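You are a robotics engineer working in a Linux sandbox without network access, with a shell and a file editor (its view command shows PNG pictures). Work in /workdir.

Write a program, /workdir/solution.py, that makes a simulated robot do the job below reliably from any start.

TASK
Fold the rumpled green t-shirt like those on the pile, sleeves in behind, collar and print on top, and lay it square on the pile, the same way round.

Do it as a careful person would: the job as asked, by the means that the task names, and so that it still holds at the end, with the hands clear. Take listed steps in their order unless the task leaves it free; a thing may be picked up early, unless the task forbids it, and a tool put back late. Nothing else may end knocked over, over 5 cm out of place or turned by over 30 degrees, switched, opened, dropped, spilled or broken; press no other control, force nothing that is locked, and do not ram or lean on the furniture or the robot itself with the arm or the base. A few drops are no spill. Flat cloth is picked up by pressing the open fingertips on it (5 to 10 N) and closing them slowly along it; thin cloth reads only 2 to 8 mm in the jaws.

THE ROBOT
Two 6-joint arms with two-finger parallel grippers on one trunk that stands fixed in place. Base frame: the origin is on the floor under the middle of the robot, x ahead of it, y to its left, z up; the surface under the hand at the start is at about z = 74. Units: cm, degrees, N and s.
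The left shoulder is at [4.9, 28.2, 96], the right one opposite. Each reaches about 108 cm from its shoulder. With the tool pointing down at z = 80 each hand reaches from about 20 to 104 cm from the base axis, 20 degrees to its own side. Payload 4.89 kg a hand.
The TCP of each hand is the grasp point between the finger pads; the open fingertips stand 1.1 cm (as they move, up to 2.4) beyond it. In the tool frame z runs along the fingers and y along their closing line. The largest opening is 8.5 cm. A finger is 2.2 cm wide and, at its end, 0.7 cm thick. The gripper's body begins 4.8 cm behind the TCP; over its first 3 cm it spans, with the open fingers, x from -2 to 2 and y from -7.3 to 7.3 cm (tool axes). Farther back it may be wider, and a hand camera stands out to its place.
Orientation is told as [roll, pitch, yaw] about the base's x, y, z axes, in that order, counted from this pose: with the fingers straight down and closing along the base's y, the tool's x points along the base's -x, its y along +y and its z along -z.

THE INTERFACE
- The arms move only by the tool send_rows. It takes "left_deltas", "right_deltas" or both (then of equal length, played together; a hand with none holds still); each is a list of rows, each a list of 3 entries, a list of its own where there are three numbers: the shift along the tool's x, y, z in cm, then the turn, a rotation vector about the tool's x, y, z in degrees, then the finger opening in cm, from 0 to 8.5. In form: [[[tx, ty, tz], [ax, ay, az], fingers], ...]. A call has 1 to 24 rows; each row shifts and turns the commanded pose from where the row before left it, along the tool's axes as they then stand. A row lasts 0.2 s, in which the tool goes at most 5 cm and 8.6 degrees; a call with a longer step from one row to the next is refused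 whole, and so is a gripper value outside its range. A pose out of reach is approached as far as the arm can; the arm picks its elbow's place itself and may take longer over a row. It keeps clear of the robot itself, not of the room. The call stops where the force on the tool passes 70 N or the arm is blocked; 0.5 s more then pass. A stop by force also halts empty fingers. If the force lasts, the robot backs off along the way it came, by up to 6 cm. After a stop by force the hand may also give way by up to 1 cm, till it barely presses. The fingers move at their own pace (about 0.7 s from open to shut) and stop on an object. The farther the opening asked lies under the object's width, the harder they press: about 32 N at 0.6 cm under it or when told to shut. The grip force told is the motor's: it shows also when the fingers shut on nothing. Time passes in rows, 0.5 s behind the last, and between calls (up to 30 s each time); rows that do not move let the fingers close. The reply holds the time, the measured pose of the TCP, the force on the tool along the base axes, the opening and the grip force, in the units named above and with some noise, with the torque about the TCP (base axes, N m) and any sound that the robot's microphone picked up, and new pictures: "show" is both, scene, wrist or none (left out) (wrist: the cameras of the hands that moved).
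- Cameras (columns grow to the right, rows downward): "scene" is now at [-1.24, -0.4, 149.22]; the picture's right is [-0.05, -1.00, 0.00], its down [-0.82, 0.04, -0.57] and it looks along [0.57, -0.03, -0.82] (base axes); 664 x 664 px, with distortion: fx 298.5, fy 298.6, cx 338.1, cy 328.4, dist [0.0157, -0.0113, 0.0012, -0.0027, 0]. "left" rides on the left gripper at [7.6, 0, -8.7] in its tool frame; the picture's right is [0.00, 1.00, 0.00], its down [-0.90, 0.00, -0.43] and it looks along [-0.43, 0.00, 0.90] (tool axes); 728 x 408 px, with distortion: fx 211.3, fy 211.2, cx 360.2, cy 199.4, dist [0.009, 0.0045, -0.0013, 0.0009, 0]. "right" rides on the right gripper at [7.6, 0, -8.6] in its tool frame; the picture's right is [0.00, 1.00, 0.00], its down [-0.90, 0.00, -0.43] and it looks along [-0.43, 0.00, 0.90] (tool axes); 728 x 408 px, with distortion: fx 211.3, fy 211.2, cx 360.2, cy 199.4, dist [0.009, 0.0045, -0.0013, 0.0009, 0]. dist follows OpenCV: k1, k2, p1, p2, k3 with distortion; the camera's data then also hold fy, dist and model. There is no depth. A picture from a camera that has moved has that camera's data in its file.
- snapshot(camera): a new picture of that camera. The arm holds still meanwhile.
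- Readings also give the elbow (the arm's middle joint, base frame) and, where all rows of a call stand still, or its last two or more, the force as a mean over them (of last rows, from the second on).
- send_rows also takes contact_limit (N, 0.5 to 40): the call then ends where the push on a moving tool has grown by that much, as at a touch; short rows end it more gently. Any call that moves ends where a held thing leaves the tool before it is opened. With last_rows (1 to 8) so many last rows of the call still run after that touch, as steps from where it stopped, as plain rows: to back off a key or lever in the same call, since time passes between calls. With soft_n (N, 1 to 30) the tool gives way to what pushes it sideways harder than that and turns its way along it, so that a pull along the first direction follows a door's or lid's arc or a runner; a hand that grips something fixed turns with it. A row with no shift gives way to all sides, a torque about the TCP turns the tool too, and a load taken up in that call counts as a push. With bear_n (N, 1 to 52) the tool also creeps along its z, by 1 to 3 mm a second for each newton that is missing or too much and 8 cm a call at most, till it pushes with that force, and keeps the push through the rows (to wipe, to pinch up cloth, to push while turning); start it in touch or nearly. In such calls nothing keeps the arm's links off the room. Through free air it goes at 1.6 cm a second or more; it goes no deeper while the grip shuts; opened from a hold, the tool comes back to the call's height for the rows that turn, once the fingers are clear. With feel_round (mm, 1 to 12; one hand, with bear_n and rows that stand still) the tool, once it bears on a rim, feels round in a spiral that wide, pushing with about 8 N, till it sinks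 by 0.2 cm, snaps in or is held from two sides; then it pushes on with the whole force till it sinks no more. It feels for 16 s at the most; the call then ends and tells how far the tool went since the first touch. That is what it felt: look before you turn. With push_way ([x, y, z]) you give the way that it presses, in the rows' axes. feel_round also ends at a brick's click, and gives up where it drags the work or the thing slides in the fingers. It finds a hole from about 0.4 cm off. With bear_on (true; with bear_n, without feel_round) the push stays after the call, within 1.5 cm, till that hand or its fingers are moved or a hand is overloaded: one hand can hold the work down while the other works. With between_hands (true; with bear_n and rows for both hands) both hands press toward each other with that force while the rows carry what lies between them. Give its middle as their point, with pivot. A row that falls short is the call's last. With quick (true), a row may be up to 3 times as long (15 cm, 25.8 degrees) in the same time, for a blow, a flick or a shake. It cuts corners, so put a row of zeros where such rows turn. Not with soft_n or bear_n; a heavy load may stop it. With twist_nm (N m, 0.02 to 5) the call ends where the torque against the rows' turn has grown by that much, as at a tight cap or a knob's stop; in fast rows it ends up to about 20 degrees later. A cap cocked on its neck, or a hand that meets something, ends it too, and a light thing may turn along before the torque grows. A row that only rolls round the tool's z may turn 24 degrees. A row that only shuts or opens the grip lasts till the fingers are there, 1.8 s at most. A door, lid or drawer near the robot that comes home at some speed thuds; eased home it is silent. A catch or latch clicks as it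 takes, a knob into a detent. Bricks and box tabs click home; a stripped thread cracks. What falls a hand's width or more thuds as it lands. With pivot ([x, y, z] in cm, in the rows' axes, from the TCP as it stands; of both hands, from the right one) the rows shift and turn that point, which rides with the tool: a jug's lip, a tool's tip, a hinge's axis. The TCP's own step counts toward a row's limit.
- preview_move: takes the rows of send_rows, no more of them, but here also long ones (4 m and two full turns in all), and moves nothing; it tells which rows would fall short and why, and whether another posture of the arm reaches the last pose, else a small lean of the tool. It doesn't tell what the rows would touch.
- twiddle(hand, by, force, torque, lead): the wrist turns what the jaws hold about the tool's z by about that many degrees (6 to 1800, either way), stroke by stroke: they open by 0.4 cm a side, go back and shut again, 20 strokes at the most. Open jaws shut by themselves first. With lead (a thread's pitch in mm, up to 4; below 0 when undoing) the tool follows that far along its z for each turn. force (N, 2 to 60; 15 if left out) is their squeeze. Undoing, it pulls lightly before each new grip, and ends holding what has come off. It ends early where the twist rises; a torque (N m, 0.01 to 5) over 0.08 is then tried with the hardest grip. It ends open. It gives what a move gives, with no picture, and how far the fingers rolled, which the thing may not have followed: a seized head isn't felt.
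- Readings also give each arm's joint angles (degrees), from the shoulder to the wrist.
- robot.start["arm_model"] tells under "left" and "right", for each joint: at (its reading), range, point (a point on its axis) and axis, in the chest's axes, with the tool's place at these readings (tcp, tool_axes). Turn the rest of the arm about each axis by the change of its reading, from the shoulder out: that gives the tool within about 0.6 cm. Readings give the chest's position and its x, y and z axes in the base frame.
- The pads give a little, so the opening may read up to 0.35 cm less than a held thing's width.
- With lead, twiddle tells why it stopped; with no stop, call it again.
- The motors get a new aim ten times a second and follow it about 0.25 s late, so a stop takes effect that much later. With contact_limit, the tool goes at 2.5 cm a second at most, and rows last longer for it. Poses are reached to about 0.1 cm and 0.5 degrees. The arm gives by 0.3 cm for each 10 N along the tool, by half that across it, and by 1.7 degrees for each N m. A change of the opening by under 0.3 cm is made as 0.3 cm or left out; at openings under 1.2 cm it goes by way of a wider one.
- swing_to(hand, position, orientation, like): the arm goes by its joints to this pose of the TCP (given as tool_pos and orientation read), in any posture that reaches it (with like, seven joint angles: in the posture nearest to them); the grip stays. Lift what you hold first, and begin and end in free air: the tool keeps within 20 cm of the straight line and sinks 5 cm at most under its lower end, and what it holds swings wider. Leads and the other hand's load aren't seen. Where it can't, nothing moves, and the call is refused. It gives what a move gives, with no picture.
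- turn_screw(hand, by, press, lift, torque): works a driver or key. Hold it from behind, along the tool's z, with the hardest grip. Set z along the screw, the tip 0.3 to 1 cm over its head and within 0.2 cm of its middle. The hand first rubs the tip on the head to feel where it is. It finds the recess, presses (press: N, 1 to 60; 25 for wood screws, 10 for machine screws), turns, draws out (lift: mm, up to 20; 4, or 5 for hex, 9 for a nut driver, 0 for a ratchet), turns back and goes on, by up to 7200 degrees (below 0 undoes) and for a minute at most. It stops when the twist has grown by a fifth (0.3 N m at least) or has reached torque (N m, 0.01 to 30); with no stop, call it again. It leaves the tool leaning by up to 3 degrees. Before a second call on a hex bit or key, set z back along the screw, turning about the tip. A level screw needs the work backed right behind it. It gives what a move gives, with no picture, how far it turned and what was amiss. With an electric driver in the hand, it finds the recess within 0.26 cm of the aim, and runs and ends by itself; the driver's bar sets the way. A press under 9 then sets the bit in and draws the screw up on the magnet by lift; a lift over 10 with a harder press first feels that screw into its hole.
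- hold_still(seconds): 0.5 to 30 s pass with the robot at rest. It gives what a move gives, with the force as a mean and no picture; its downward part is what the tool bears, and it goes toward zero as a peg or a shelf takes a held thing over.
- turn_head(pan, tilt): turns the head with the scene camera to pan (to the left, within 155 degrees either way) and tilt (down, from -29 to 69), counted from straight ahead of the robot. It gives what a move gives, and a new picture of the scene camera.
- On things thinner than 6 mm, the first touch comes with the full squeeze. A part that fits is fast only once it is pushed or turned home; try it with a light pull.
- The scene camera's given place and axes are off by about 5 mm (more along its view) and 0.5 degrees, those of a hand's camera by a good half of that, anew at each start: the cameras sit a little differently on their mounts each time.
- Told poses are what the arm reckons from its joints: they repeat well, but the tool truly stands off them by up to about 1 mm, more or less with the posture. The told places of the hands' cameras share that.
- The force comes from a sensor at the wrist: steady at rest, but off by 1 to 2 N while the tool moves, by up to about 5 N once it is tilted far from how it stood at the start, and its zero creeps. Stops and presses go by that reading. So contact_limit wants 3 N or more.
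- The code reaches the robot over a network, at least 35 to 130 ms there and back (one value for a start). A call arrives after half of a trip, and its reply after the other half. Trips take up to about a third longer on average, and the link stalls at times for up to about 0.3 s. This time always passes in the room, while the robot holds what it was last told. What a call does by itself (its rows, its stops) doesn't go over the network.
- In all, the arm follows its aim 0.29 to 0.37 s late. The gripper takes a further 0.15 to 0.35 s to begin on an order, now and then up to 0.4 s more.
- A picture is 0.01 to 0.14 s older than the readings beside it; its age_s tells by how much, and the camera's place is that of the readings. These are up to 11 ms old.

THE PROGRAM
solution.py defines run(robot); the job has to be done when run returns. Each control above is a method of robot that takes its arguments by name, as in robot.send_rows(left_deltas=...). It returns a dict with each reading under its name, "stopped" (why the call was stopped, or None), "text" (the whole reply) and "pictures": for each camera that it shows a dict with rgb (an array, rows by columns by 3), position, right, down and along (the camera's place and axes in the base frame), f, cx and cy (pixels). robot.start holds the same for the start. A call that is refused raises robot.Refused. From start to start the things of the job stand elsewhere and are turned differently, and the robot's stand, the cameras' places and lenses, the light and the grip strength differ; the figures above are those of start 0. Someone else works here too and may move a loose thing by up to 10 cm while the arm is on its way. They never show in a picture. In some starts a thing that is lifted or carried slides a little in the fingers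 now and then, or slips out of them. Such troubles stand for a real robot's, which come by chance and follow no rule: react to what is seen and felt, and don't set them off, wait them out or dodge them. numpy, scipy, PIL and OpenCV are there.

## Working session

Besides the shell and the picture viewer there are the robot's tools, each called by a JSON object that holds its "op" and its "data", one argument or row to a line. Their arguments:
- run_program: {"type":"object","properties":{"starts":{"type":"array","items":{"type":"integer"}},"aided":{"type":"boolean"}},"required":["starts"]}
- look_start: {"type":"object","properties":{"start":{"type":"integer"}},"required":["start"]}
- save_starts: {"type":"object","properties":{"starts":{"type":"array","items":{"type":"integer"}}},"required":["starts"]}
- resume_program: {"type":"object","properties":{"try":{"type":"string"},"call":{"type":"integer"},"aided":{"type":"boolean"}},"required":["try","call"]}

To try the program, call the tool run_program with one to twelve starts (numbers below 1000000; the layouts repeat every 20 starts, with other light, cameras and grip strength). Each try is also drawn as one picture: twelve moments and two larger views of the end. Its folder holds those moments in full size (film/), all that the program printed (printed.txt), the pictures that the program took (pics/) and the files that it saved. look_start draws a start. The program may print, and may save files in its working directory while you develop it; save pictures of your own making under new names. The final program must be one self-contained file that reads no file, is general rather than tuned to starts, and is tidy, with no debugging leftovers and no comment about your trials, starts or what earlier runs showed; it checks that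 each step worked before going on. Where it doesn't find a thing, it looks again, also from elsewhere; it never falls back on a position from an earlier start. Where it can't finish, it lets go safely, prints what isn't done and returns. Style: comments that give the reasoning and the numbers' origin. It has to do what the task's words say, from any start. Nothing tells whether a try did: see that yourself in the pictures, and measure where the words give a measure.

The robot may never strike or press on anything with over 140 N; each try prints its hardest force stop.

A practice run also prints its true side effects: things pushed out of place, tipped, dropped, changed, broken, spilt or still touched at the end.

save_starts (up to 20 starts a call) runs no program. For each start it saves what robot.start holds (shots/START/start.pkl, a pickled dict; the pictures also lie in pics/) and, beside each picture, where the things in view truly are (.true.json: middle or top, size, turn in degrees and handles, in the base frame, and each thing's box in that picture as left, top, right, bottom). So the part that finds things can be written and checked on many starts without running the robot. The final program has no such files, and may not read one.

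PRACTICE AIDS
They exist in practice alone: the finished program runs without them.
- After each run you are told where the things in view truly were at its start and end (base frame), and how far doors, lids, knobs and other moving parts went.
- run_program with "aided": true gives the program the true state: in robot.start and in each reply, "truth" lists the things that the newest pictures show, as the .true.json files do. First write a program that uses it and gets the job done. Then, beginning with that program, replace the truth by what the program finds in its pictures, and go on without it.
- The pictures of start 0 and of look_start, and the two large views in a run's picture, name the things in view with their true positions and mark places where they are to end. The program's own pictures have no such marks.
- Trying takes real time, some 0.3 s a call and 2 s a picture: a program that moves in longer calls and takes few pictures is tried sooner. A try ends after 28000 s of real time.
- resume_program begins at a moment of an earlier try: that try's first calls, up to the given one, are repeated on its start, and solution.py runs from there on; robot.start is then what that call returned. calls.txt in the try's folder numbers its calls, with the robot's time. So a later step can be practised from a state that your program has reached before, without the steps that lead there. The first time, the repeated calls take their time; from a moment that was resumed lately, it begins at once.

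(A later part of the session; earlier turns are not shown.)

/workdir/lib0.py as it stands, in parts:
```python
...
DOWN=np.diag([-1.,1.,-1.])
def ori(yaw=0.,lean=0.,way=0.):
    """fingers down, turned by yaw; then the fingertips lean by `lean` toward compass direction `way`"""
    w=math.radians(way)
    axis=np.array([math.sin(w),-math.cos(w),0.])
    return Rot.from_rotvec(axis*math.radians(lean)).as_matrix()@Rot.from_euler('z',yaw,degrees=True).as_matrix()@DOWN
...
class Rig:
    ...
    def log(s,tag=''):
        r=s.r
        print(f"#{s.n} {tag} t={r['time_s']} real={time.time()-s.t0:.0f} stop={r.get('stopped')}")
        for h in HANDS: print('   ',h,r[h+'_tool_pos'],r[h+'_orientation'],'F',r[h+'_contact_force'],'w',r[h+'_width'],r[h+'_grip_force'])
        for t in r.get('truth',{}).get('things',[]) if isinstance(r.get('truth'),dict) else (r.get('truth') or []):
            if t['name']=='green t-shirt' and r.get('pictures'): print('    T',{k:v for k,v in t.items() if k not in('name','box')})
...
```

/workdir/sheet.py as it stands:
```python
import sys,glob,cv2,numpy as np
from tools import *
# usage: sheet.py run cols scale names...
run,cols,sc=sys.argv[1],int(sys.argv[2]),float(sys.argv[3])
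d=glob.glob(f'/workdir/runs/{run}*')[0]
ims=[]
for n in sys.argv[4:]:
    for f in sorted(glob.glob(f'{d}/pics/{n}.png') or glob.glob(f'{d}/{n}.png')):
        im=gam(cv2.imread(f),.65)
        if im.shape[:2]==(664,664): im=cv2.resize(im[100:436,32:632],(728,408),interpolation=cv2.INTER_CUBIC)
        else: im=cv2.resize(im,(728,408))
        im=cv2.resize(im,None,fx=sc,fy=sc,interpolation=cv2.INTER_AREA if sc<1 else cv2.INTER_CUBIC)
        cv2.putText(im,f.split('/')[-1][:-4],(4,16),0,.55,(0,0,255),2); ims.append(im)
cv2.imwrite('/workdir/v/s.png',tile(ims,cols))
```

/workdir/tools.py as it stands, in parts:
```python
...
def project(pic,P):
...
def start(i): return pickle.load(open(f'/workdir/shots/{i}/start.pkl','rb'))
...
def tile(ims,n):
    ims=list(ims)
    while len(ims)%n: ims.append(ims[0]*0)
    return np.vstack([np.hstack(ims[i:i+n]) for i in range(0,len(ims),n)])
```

View /workdir/v/a.png

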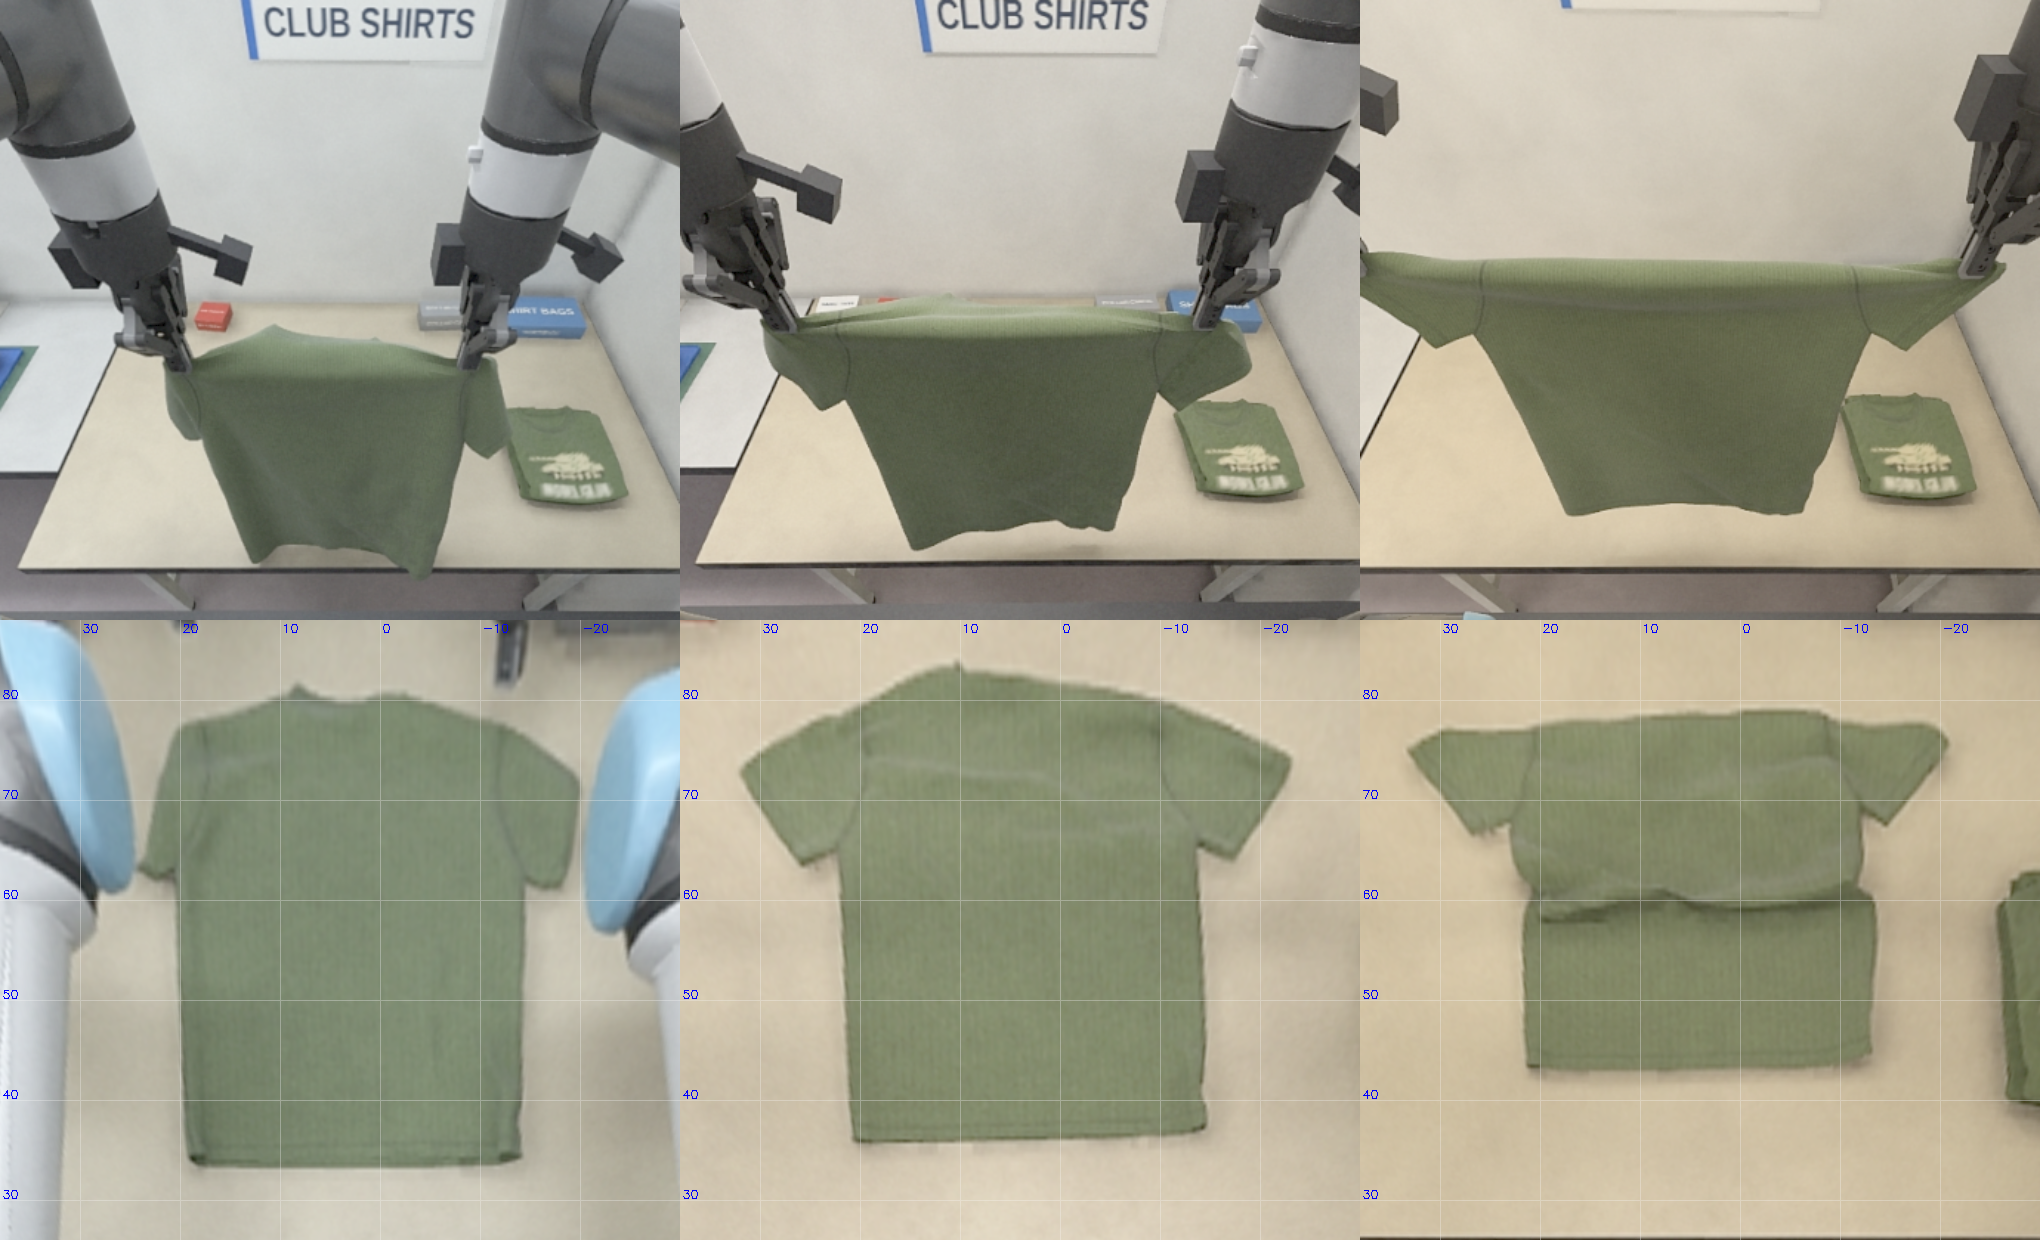

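```bash
cd /workdir; python3 sheet.py 003_start3 2 1.3 008_left 008_right 006_left 006_right 005_left 005_right
```

```text
(no output)
```

View /workdir/v/s.png

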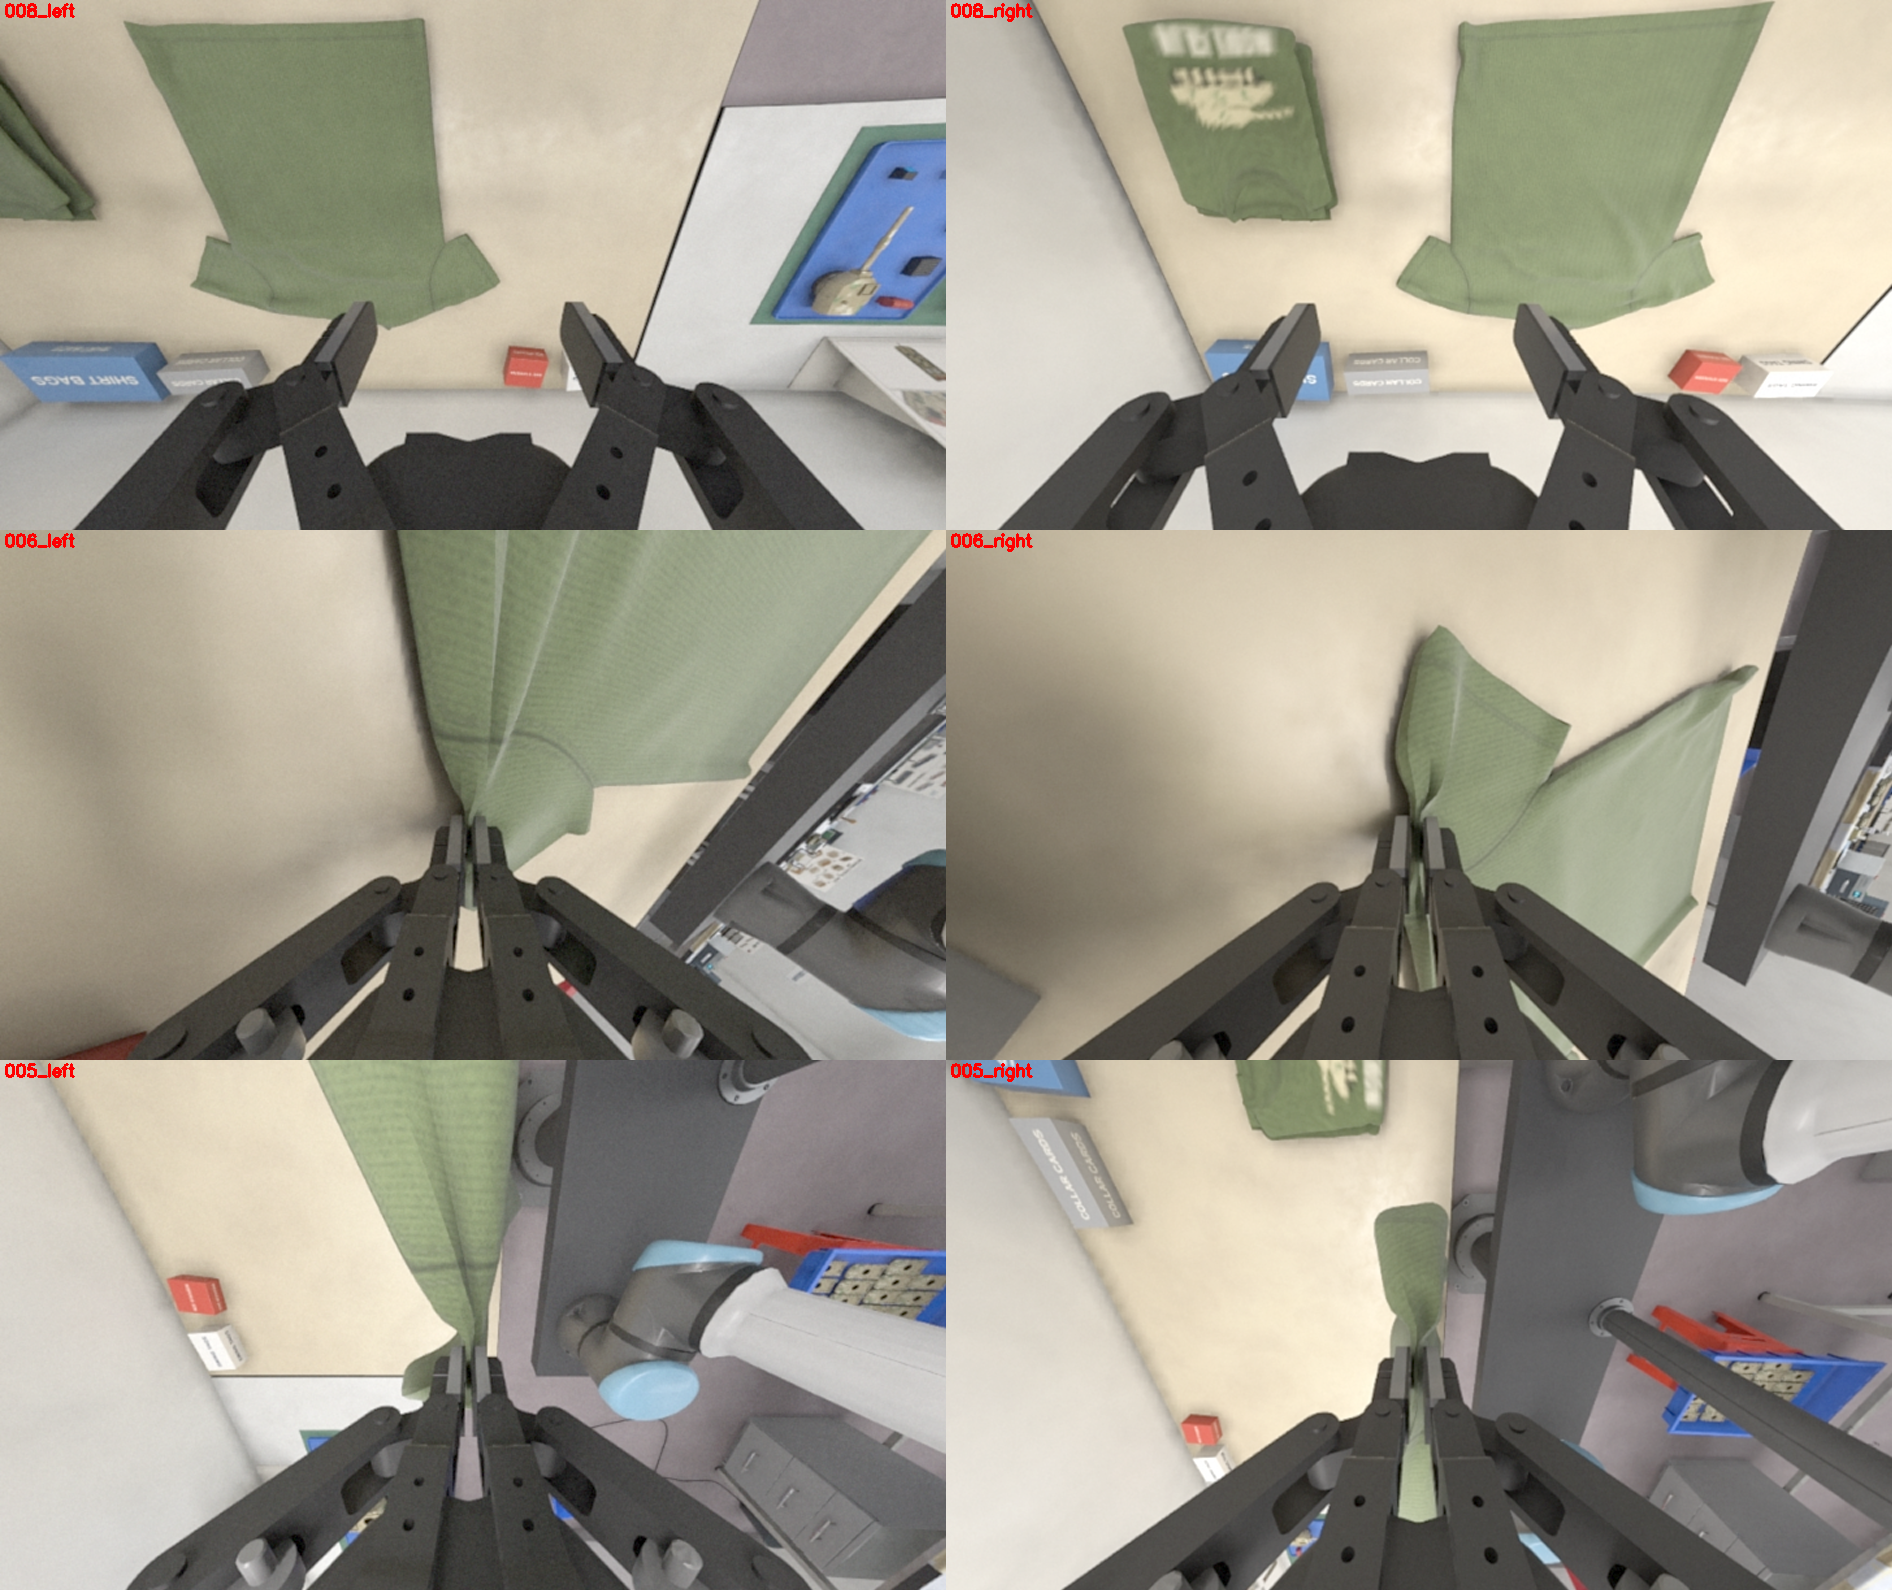

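```bash
cd /workdir; cat > kin.py <<'E'
import numpy as np, math, pickle
from scipy.spatial.transform import Rotation as Rot
from lib0 import ori, DOWN
AM=pickle.load(open('/workdir/shots/0/start.pkl','rb'))['arm_model']
J=[0,1,3,4,5,6]
def rod(a,t):
    K=np.array([[0,-a[2],a[1]],[a[2],0,-a[0]],[-a[1],a[0],0]]); return np.eye(3)+math.sin(t)*K+(1-math.cos(t))*K@K
class Arm:
    def __init__(s,h):
        m=AM[h]; s.h=h; s.q0=np.radians(np.array(m['at'])[J]); s.P=np.array(m['point'])[J]+[0,0,96]; s.A=np.array(m['axis'])[J]; s.A/=np.linalg.norm(s.A,axis=1)[:,None]
        s.tcp=np.array(m['tcp'])+[0,0,96]; s.R0=np.array(m['tool_axes']).T; s.lim=np.radians(np.array(m['range'])[J])
    def fk(s,q):
        R=np.eye(3); t=np.zeros(3); P=[];A=[]
        for i in range(6):
            P.append(R@s.P[i]+t); A.append(R@s.A[i])
            Ri=rod(s.A[i],q[i]-s.q0[i]); t=t+R@(s.P[i]-Ri@s.P[i]); R=R@Ri
        return R@s.tcp+t,R@s.R0,np.array(P),np.array(A)
    def ik(s,p,R,q=None):
        q=s.q0.copy() if q is None else q.copy()
        for it in range(80):
            x,Q,P,A=s.fk(q)
            e=np.r_[p-x,20*Rot.from_matrix(R@Q.T).as_rotvec()]
            if np.linalg.norm(e)<.02: break
            Jm=np.vstack([np.cross(A,x-P).T,20*A.T])
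            dq=Jm.T@np.linalg.solve(Jm@Jm.T+1.*np.eye(6),e); dq*=min(1,.3/np.abs(dq).max())
            q=np.clip(q+dq,s.lim[:,0],s.lim[:,1])
        return q,np.linalg.norm(e)
    def caps(s,q):
        x,R,P,A=s.fk(q)
        inw=P[1]-P[0]; inw/=np.linalg.norm(inw)
        sh=P[1]; el=P[2]; elu=el+inw*13.1; w1=P[3]; w2=P[4]; z=R[:,2]; w3=x-24.2*z; a5=(w3-w2)/np.linalg.norm(w3-w2)
        return dict(sh=(P[0]-inw*2,sh+inw*2,6),up=(sh,elu,5.5),elb=(el,elu+inw*1.5,6),fore=(el,w1,4.3),w1=(w1-inw*1.5,w1+inw*7,4.1),w2=(w2-a5*2,w2+a5*5,4.1),w3=(w3-z*2,x-12*z,4.1),
                    grip=(x-8*z-R[:,1]*3,x-8*z+R[:,1]*3,3),fing=(x-6*z,x+1*z,1.5),cam=(x-10*z+R[:,0]*8.2,x-12*z+R[:,0]*3,2),box=(x-12*z+R[:,1]*5,x-15*z+R[:,1]*5,2))
def segd(a,b,c,d):
    t=np.linspace(0,1,14)[:,None]; X=a+(b-a)*t; Y=c+(d-c)*t
    return np.linalg.norm(X[:,None]-Y[None],axis=2).min()
L,Rr=Arm('left'),Arm('right')
def check(pl,Rl,pr,Rr_,tag='',ql=None,qr=None):
    ql,el=L.ik(np.array(pl,float),Rl,ql); qr,er=Rr.ik(np.array(pr,float),Rr_,qr)
    cl,cr=L.caps(ql),Rr.caps(qr)
    d=min((segd(a[0],a[1],b[0],b[1])-a[2]-b[2],i,j) for i,a in cl.items() for j,b in cr.items())
    wall=min((min(c[0][1],c[1][1])-c[2],k) for k,c in cr.items())
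    low=min((min(c[0][2],c[1][2])-c[2],k) for cs in (cl,cr) for k,c in cs.items() if k not in('fing','grip'))
    print(f"{tag:22s} err {el:.1f} {er:.1f} elb {np.degrees(ql[2]):.0f} {np.degrees(qr[2]):.0f} q5 {np.degrees(ql[4]):.0f} {np.degrees(qr[4]):.0f} q6 {np.degrees(ql[5]):.0f} {np.degrees(qr[5]):.0f} gap {d[0]:.1f} {d[1]}/{d[2]} ymin {wall[0]:.1f} {wall[1]} low {low[0]:.0f} {low[1]}")
    return ql,qr
E
python3 - <<'E'
from kin import *
from tools import *
d=start(4); im=cv2.resize(d['pictures']['scene']['rgb'][:,:,::-1],None,fx=1.5,fy=1.5); pic=d['pictures']['scene']
for arm in (L,Rr):
    q=np.radians(np.array(d[arm.h+'_joint angles'])[J]); print(arm.fk(q)[0],d[arm.h+'_tool_pos'])
    for k,(a,b,r) in arm.caps(q).items():
        for p in (a,b):
            u,v=project(pic,p); dist=np.linalg.norm(p-pic['position'])
            if u>-1e3: cv2.circle(im,(int(u*1.5),int(v*1.5)),int(1.5*r*pic['f']/((p-pic['position'])@pic['along'])),(0,0,255),1)
cv2.imwrite('v/a.png',im)
for px,py in ((58.4,-47.8),(43.4,-47.8),(43.4,-37.8)):
  print(px,py)
  for side in (0,20,35):
    for fw,x,z in ((0,px+12,104),(30,px+10,102),(50,px-11,80)):
        Rl=Rot.from_euler('y',-fw,degrees=True).as_matrix()@ori(90,side,-90)
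        R2=Rot.from_euler('y',-fw,degrees=True).as_matrix()@ori(90,side/2,-90)
        check([x,py+9,z],Rl,[x,py-9,z],R2,f'side {side} fw {fw}')
E
```

```text
[ 55.49547453  28.16212408 104.85012606] [55.5, 28.17, 104.78]
[ 53.36946162 -17.03263745 105.91238318] [53.43, -17.05, 105.98]
58.4 -47.8
side 0 fw 0            err 79.7 0.0 elb 130 78 q5 99 90 q6 139 -115 gap 25.4 w2/sh ymin -69.6 w1 low 90 sh
side 0 fw 30           err 32.3 0.0 elb 2 109 q5 112 75 q6 135 -118 gap 15.4 w3/grip ymin -68.4 w1 low 79 cam
side 0 fw 50           err 0.0 0.0 elb 50 158 q5 134 47 q6 144 -141 gap -2.8 w2/sh ymin -73.0 elb low 82 box
side 20 fw 0           err 44.8 0.0 elb 2 81 q5 74 99 q6 134 -111 gap 22.6 elb/sh ymin -66.3 w1 low 75 cam
side 20 fw 30          err 3.7 0.0 elb 2 111 q5 96 86 q6 129 -113 gap 5.9 cam/w3 ymin -65.5 w1 low 90 sh
side 20 fw 50          err 0.0 0.0 elb 65 158 q5 118 58 q6 130 -129 gap -0.1 w3/sh ymin -74.8 elb low 81 box
side 35 fw 0           err 25.3 0.0 elb 2 83 q5 63 107 q6 135 -109 gap 18.8 cam/fing ymin -63.9 w1 low 88 w3
side 35 fw 30          err 0.0 0.0 elb 32 111 q5 82 95 q6 126 -110 gap 6.3 cam/w3 ymin -63.6 cam low 90 sh
side 35 fw 50          err 0.0 0.0 elb 72 157 q5 103 68 q6 124 -122 gap 5.2 w3/sh ymin -73.9 elb low 79 w2
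43.4 -47.8
side 0 fw 0            err 78.4 0.0 elb 142 103 q5 88 90 q6 137 -122 gap 29.1 fing/up ymin -67.7 w1 low 90 sh
side 0 fw 30           err 0.0 0.0 elb 12 129 q5 115 70 q6 144 -129 gap 3.9 cam/w3 ymin -67.0 cam low 90 sh
side 0 fw 50           err 0.0 17.7 elb 60 164 q5 138 46 q6 157 -175 gap -4.1 w3/sh ymin -69.8 cam low 82 box
side 20 fw 0           err 3.9 0.0 elb 2 105 q5 76 99 q6 139 -118 gap 6.0 cam/w3 ymin -65.1 cam low 90 sh
side 20 fw 30          err 0.0 0.0 elb 49 131 q5 100 81 q6 135 -123 gap 5.3 cam/w3 ymin -65.1 cam low 90 sh
side 20 fw 50          err 0.0 45.9 elb 75 164 q5 126 41 q6 139 -175 gap 2.8 w3/sh ymin -77.1 fing low 70 box
side 35 fw 0           err 0.0 0.0 elb 40 107 q5 66 106 q6 140 -115 gap 6.3 cam/w3 ymin -63.6 cam low 90 sh
side 35 fw 30          err 0.0 0.0 elb 61 133 q5 87 89 q6 132 -118 gap 6.3 cam/w3 ymin -63.6 cam low 90 sh
side 35 fw 50          err 0.0 44.9 elb 82 164 q5 112 38 q6 131 -175 gap 9.2 w3/sh ymin -78.0 fing low 70 box
43.4 -37.8
side 0 fw 0            err 2.1 0.0 elb 2 105 q5 90 90 q6 136 -111 gap 4.6 cam/w3 ymin -60.5 w1 low 90 sh
side 0 fw 30           err 0.0 0.0 elb 55 133 q5 114 76 q6 140 -116 gap 3.9 cam/w3 ymin -58.8 w1 low 90 sh
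side 0 fw 50           err 0.0 22.6 elb 84 164 q5 137 61 q6 154 -175 gap -4.6 w1/fore ymin -57.3 sh low 82 box
side 20 fw 0           err 0.0 0.0 elb 49 107 q5 75 100 q6 134 -107 gap 5.3 cam/w3 ymin -57.5 w1 low 90 sh
side 20 fw 30          err 0.0 0.0 elb 73 133 q5 98 88 q6 132 -110 gap 5.3 cam/w3 ymin -56.4 w1 low 90 sh
side 20 fw 50          err 0.0 50.5 elb 95 164 q5 124 45 q6 136 -175 gap 11.5 w3/sh ymin -75.8 fing low 70 box
side 35 fw 0           err 0.0 0.0 elb 64 108 q5 63 107 q6 134 -103 gap 6.3 cam/w3 ymin -55.3 w1 low 90 sh
side 35 fw 30          err 0.0 0.0 elb 82 134 q5 84 98 q6 128 -106 gap 6.3 cam/w3 ymin -54.6 w1 low 90 sh
side 35 fw 50          err 0.0 49.8 elb 101 164 q5 109 42 q6 128 -175 gap 13.2 cam/sh ymin -76.7 fing low 70 box
```

View /workdir/v/a.png

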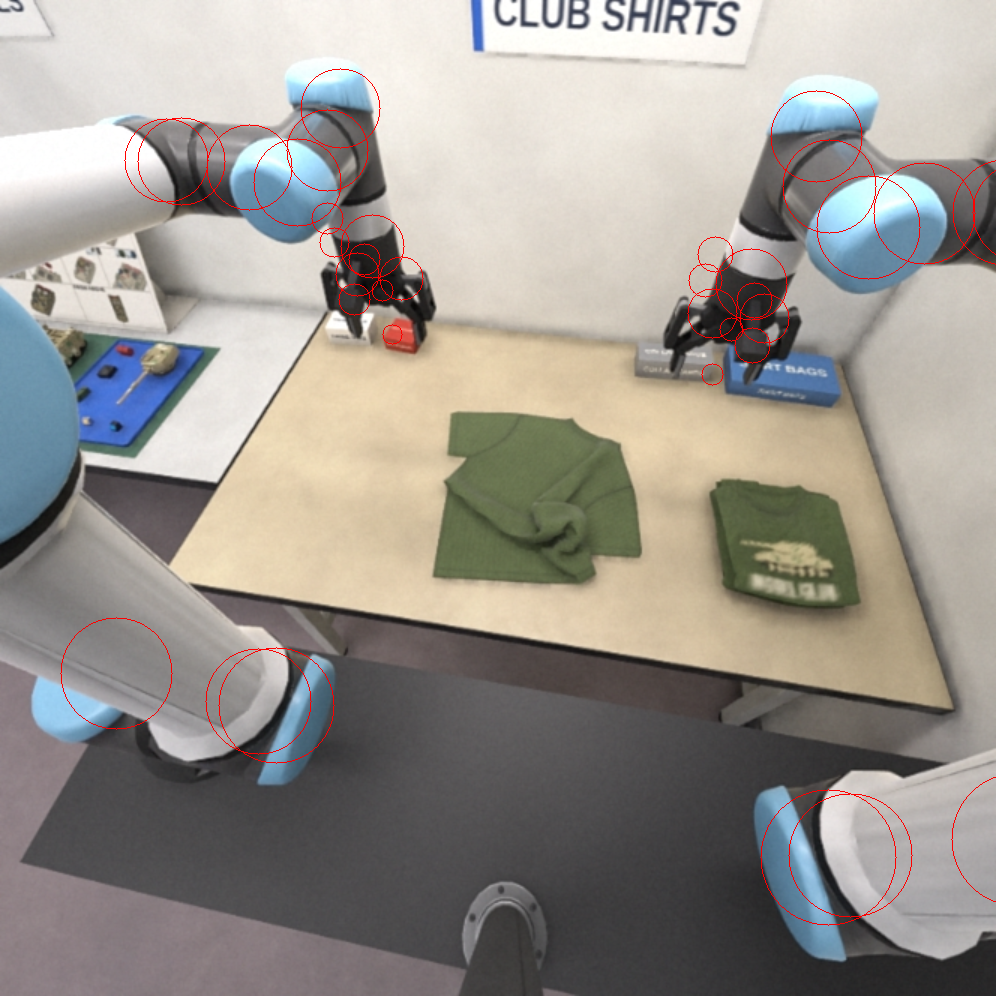

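```bash
cd /workdir; python3 - <<'E'
from tools import *
ims=[]
for i in range(20):
    d=start(i); t=[x for x in json.load(open(f'shots/{i}/pics/000_scene.true.json'))['things'] if x['name']=='green t-shirt'][0]
    a=np.array(t['own_corners'][1]); b=np.array(t['own_corners'][2]); n=np.array(t['neck']); c=np.array(t['centre'])
    P=(b+n+c)/3; T=b+np.array([3,6,0])
    s=f'{i:2d}'
    for cam in ('scene','left','right'):
        p=d['pictures'][cam]; im=cv2.GaussianBlur(p['rgb'].astype('f4'),(0,0),1.5)+1
        for Q in (P,T):
            u,v=project(p,Q); 
            if 0<u<im.shape[1] and 0<v<im.shape[0]:
                r,g,bb=im[int(v),int(u)]; s+=f' | {g:3.0f} {np.log(g/r):+.2f} {np.log(g/bb):+.2f}'
            else: s+=' |                '
    print(s)
for i in (0,5,9,16,17,13):
  d=start(i)
  for cam in ('scene','right'):
    im=cv2.GaussianBlur(d['pictures'][cam]['rgb'].astype('f4'),(0,0),.8)+8
    if cam=='scene': im=im[150:558]
    else: im=im[:,32:696]
    f=np.log(im[...,1]/im[...,0]); h=np.log(im[...,1]/im[...,2])
    m=np.dstack([(h>.15)*120,(f>.08)*255,(f<-.03)*150]).astype('u1')
    ims.append(cv2.resize(m,None,fx=.6,fy=.6,interpolation=cv2.INTER_AREA))
cv2.imwrite('v/a.png',tile(ims,4))
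E
```

```text
 0 |  95 +0.11 +0.43 | 164 -0.08 +0.26 |  87 +0.10 +0.46 | 155 -0.10 +0.26 | 102 +0.08 +0.46 | 176 -0.11 +0.28
 1 | 102 +0.10 +0.39 | 174 -0.09 +0.21 | 118 +0.13 +0.42 | 205 -0.08 +0.20 | 123 +0.13 +0.36 | 200 -0.06 +0.20
 2 |  93 +0.16 +0.31 | 152 -0.05 +0.16 | 114 +0.16 +0.35 | 180 -0.05 +0.17 |  94 +0.12 +0.31 | 142 -0.07 +0.16
 3 |  94 +0.09 +0.39 | 173 -0.10 +0.21 | 108 +0.11 +0.38 | 195 -0.09 +0.17 | 131 +0.09 +0.33 |                
 4 | 120 +0.09 +0.36 | 206 -0.10 +0.18 | 105 +0.18 +0.36 | 189 -0.02 +0.15 | 118 +0.11 +0.40 | 208 -0.08 +0.20
 5 |  99 +0.12 +0.31 | 182 -0.08 +0.13 |  96 +0.17 +0.31 | 181 -0.03 +0.10 |  98 +0.10 +0.31 | 180 -0.09 +0.13
 6 |  94 +0.18 +0.28 | 168 -0.01 +0.12 |  97 +0.18 +0.36 | 181 -0.03 +0.17 | 115 +0.09 +0.33 |                
 7 |  92 +0.06 +0.45 | 145 -0.14 +0.30 |  88 +0.12 +0.43 | 143 -0.08 +0.25 |  78 +0.11 +0.42 | 124 -0.08 +0.26
 8 | 103 +0.18 +0.29 | 184 -0.02 +0.12 |  81 +0.20 +0.33 | 155 -0.01 +0.12 | 121 +0.16 +0.31 | 214 -0.05 +0.13
 9 |  94 +0.06 +0.39 | 160 -0.12 +0.22 | 121 +0.11 +0.39 | 200 -0.08 +0.20 | 119 +0.10 +0.33 | 196 -0.09 +0.18
10 | 109 +0.19 +0.35 | 178 -0.02 +0.16 |  90 +0.13 +0.39 | 154 -0.07 +0.17 | 119 +0.13 +0.37 | 186 -0.06 +0.20
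11 |  87 +0.06 +0.37 | 157 -0.13 +0.19 |  95 +0.10 +0.33 | 181 -0.08 +0.18 | 120 +0.09 +0.37 | 188 -0.09 +0.25
12 |  98 +0.14 +0.35 | 156 -0.06 +0.18 | 110 +0.09 +0.36 | 176 -0.09 +0.18 | 116 +0.09 +0.35 | 183 -0.10 +0.19
13 | 109 +0.11 +0.33 | 197 -0.08 +0.17 | 101 +0.15 +0.34 | 186 -0.05 +0.15 | 121 +0.10 +0.32 | 215 -0.09 +0.15
14 |  87 +0.10 +0.42 | 145 -0.10 +0.25 |  82 +0.08 +0.49 | 136 -0.11 +0.27 | 102 +0.09 +0.41 | 157 -0.10 +0.25
15 | 101 +0.09 +0.37 | 172 -0.10 +0.18 |  94 +0.08 +0.42 | 160 -0.11 +0.20 | 103 +0.11 +0.40 | 170 -0.09 +0.19
16 |  94 +0.13 +0.37 | 149 -0.06 +0.20 | 105 +0.12 +0.43 | 174 -0.08 +0.23 | 113 +0.10 +0.37 | 182 -0.08 +0.21
17 | 113 +0.11 +0.34 | 198 -0.09 +0.18 | 121 +0.02 +0.40 | 208 -0.17 +0.21 | 144 +0.07 +0.30 | 236 -0.08 +0.18
18 | 120 +0.07 +0.41 | 198 -0.12 +0.22 | 120 +0.04 +0.46 | 202 -0.16 +0.25 | 122 +0.12 +0.36 | 199 -0.06 +0.19
19 | 130 +0.13 +0.36 | 211 -0.06 +0.19 | 142 +0.10 +0.38 | 223 -0.10 +0.21 | 128 +0.07 +0.36 | 197 -0.11 +0.22
```

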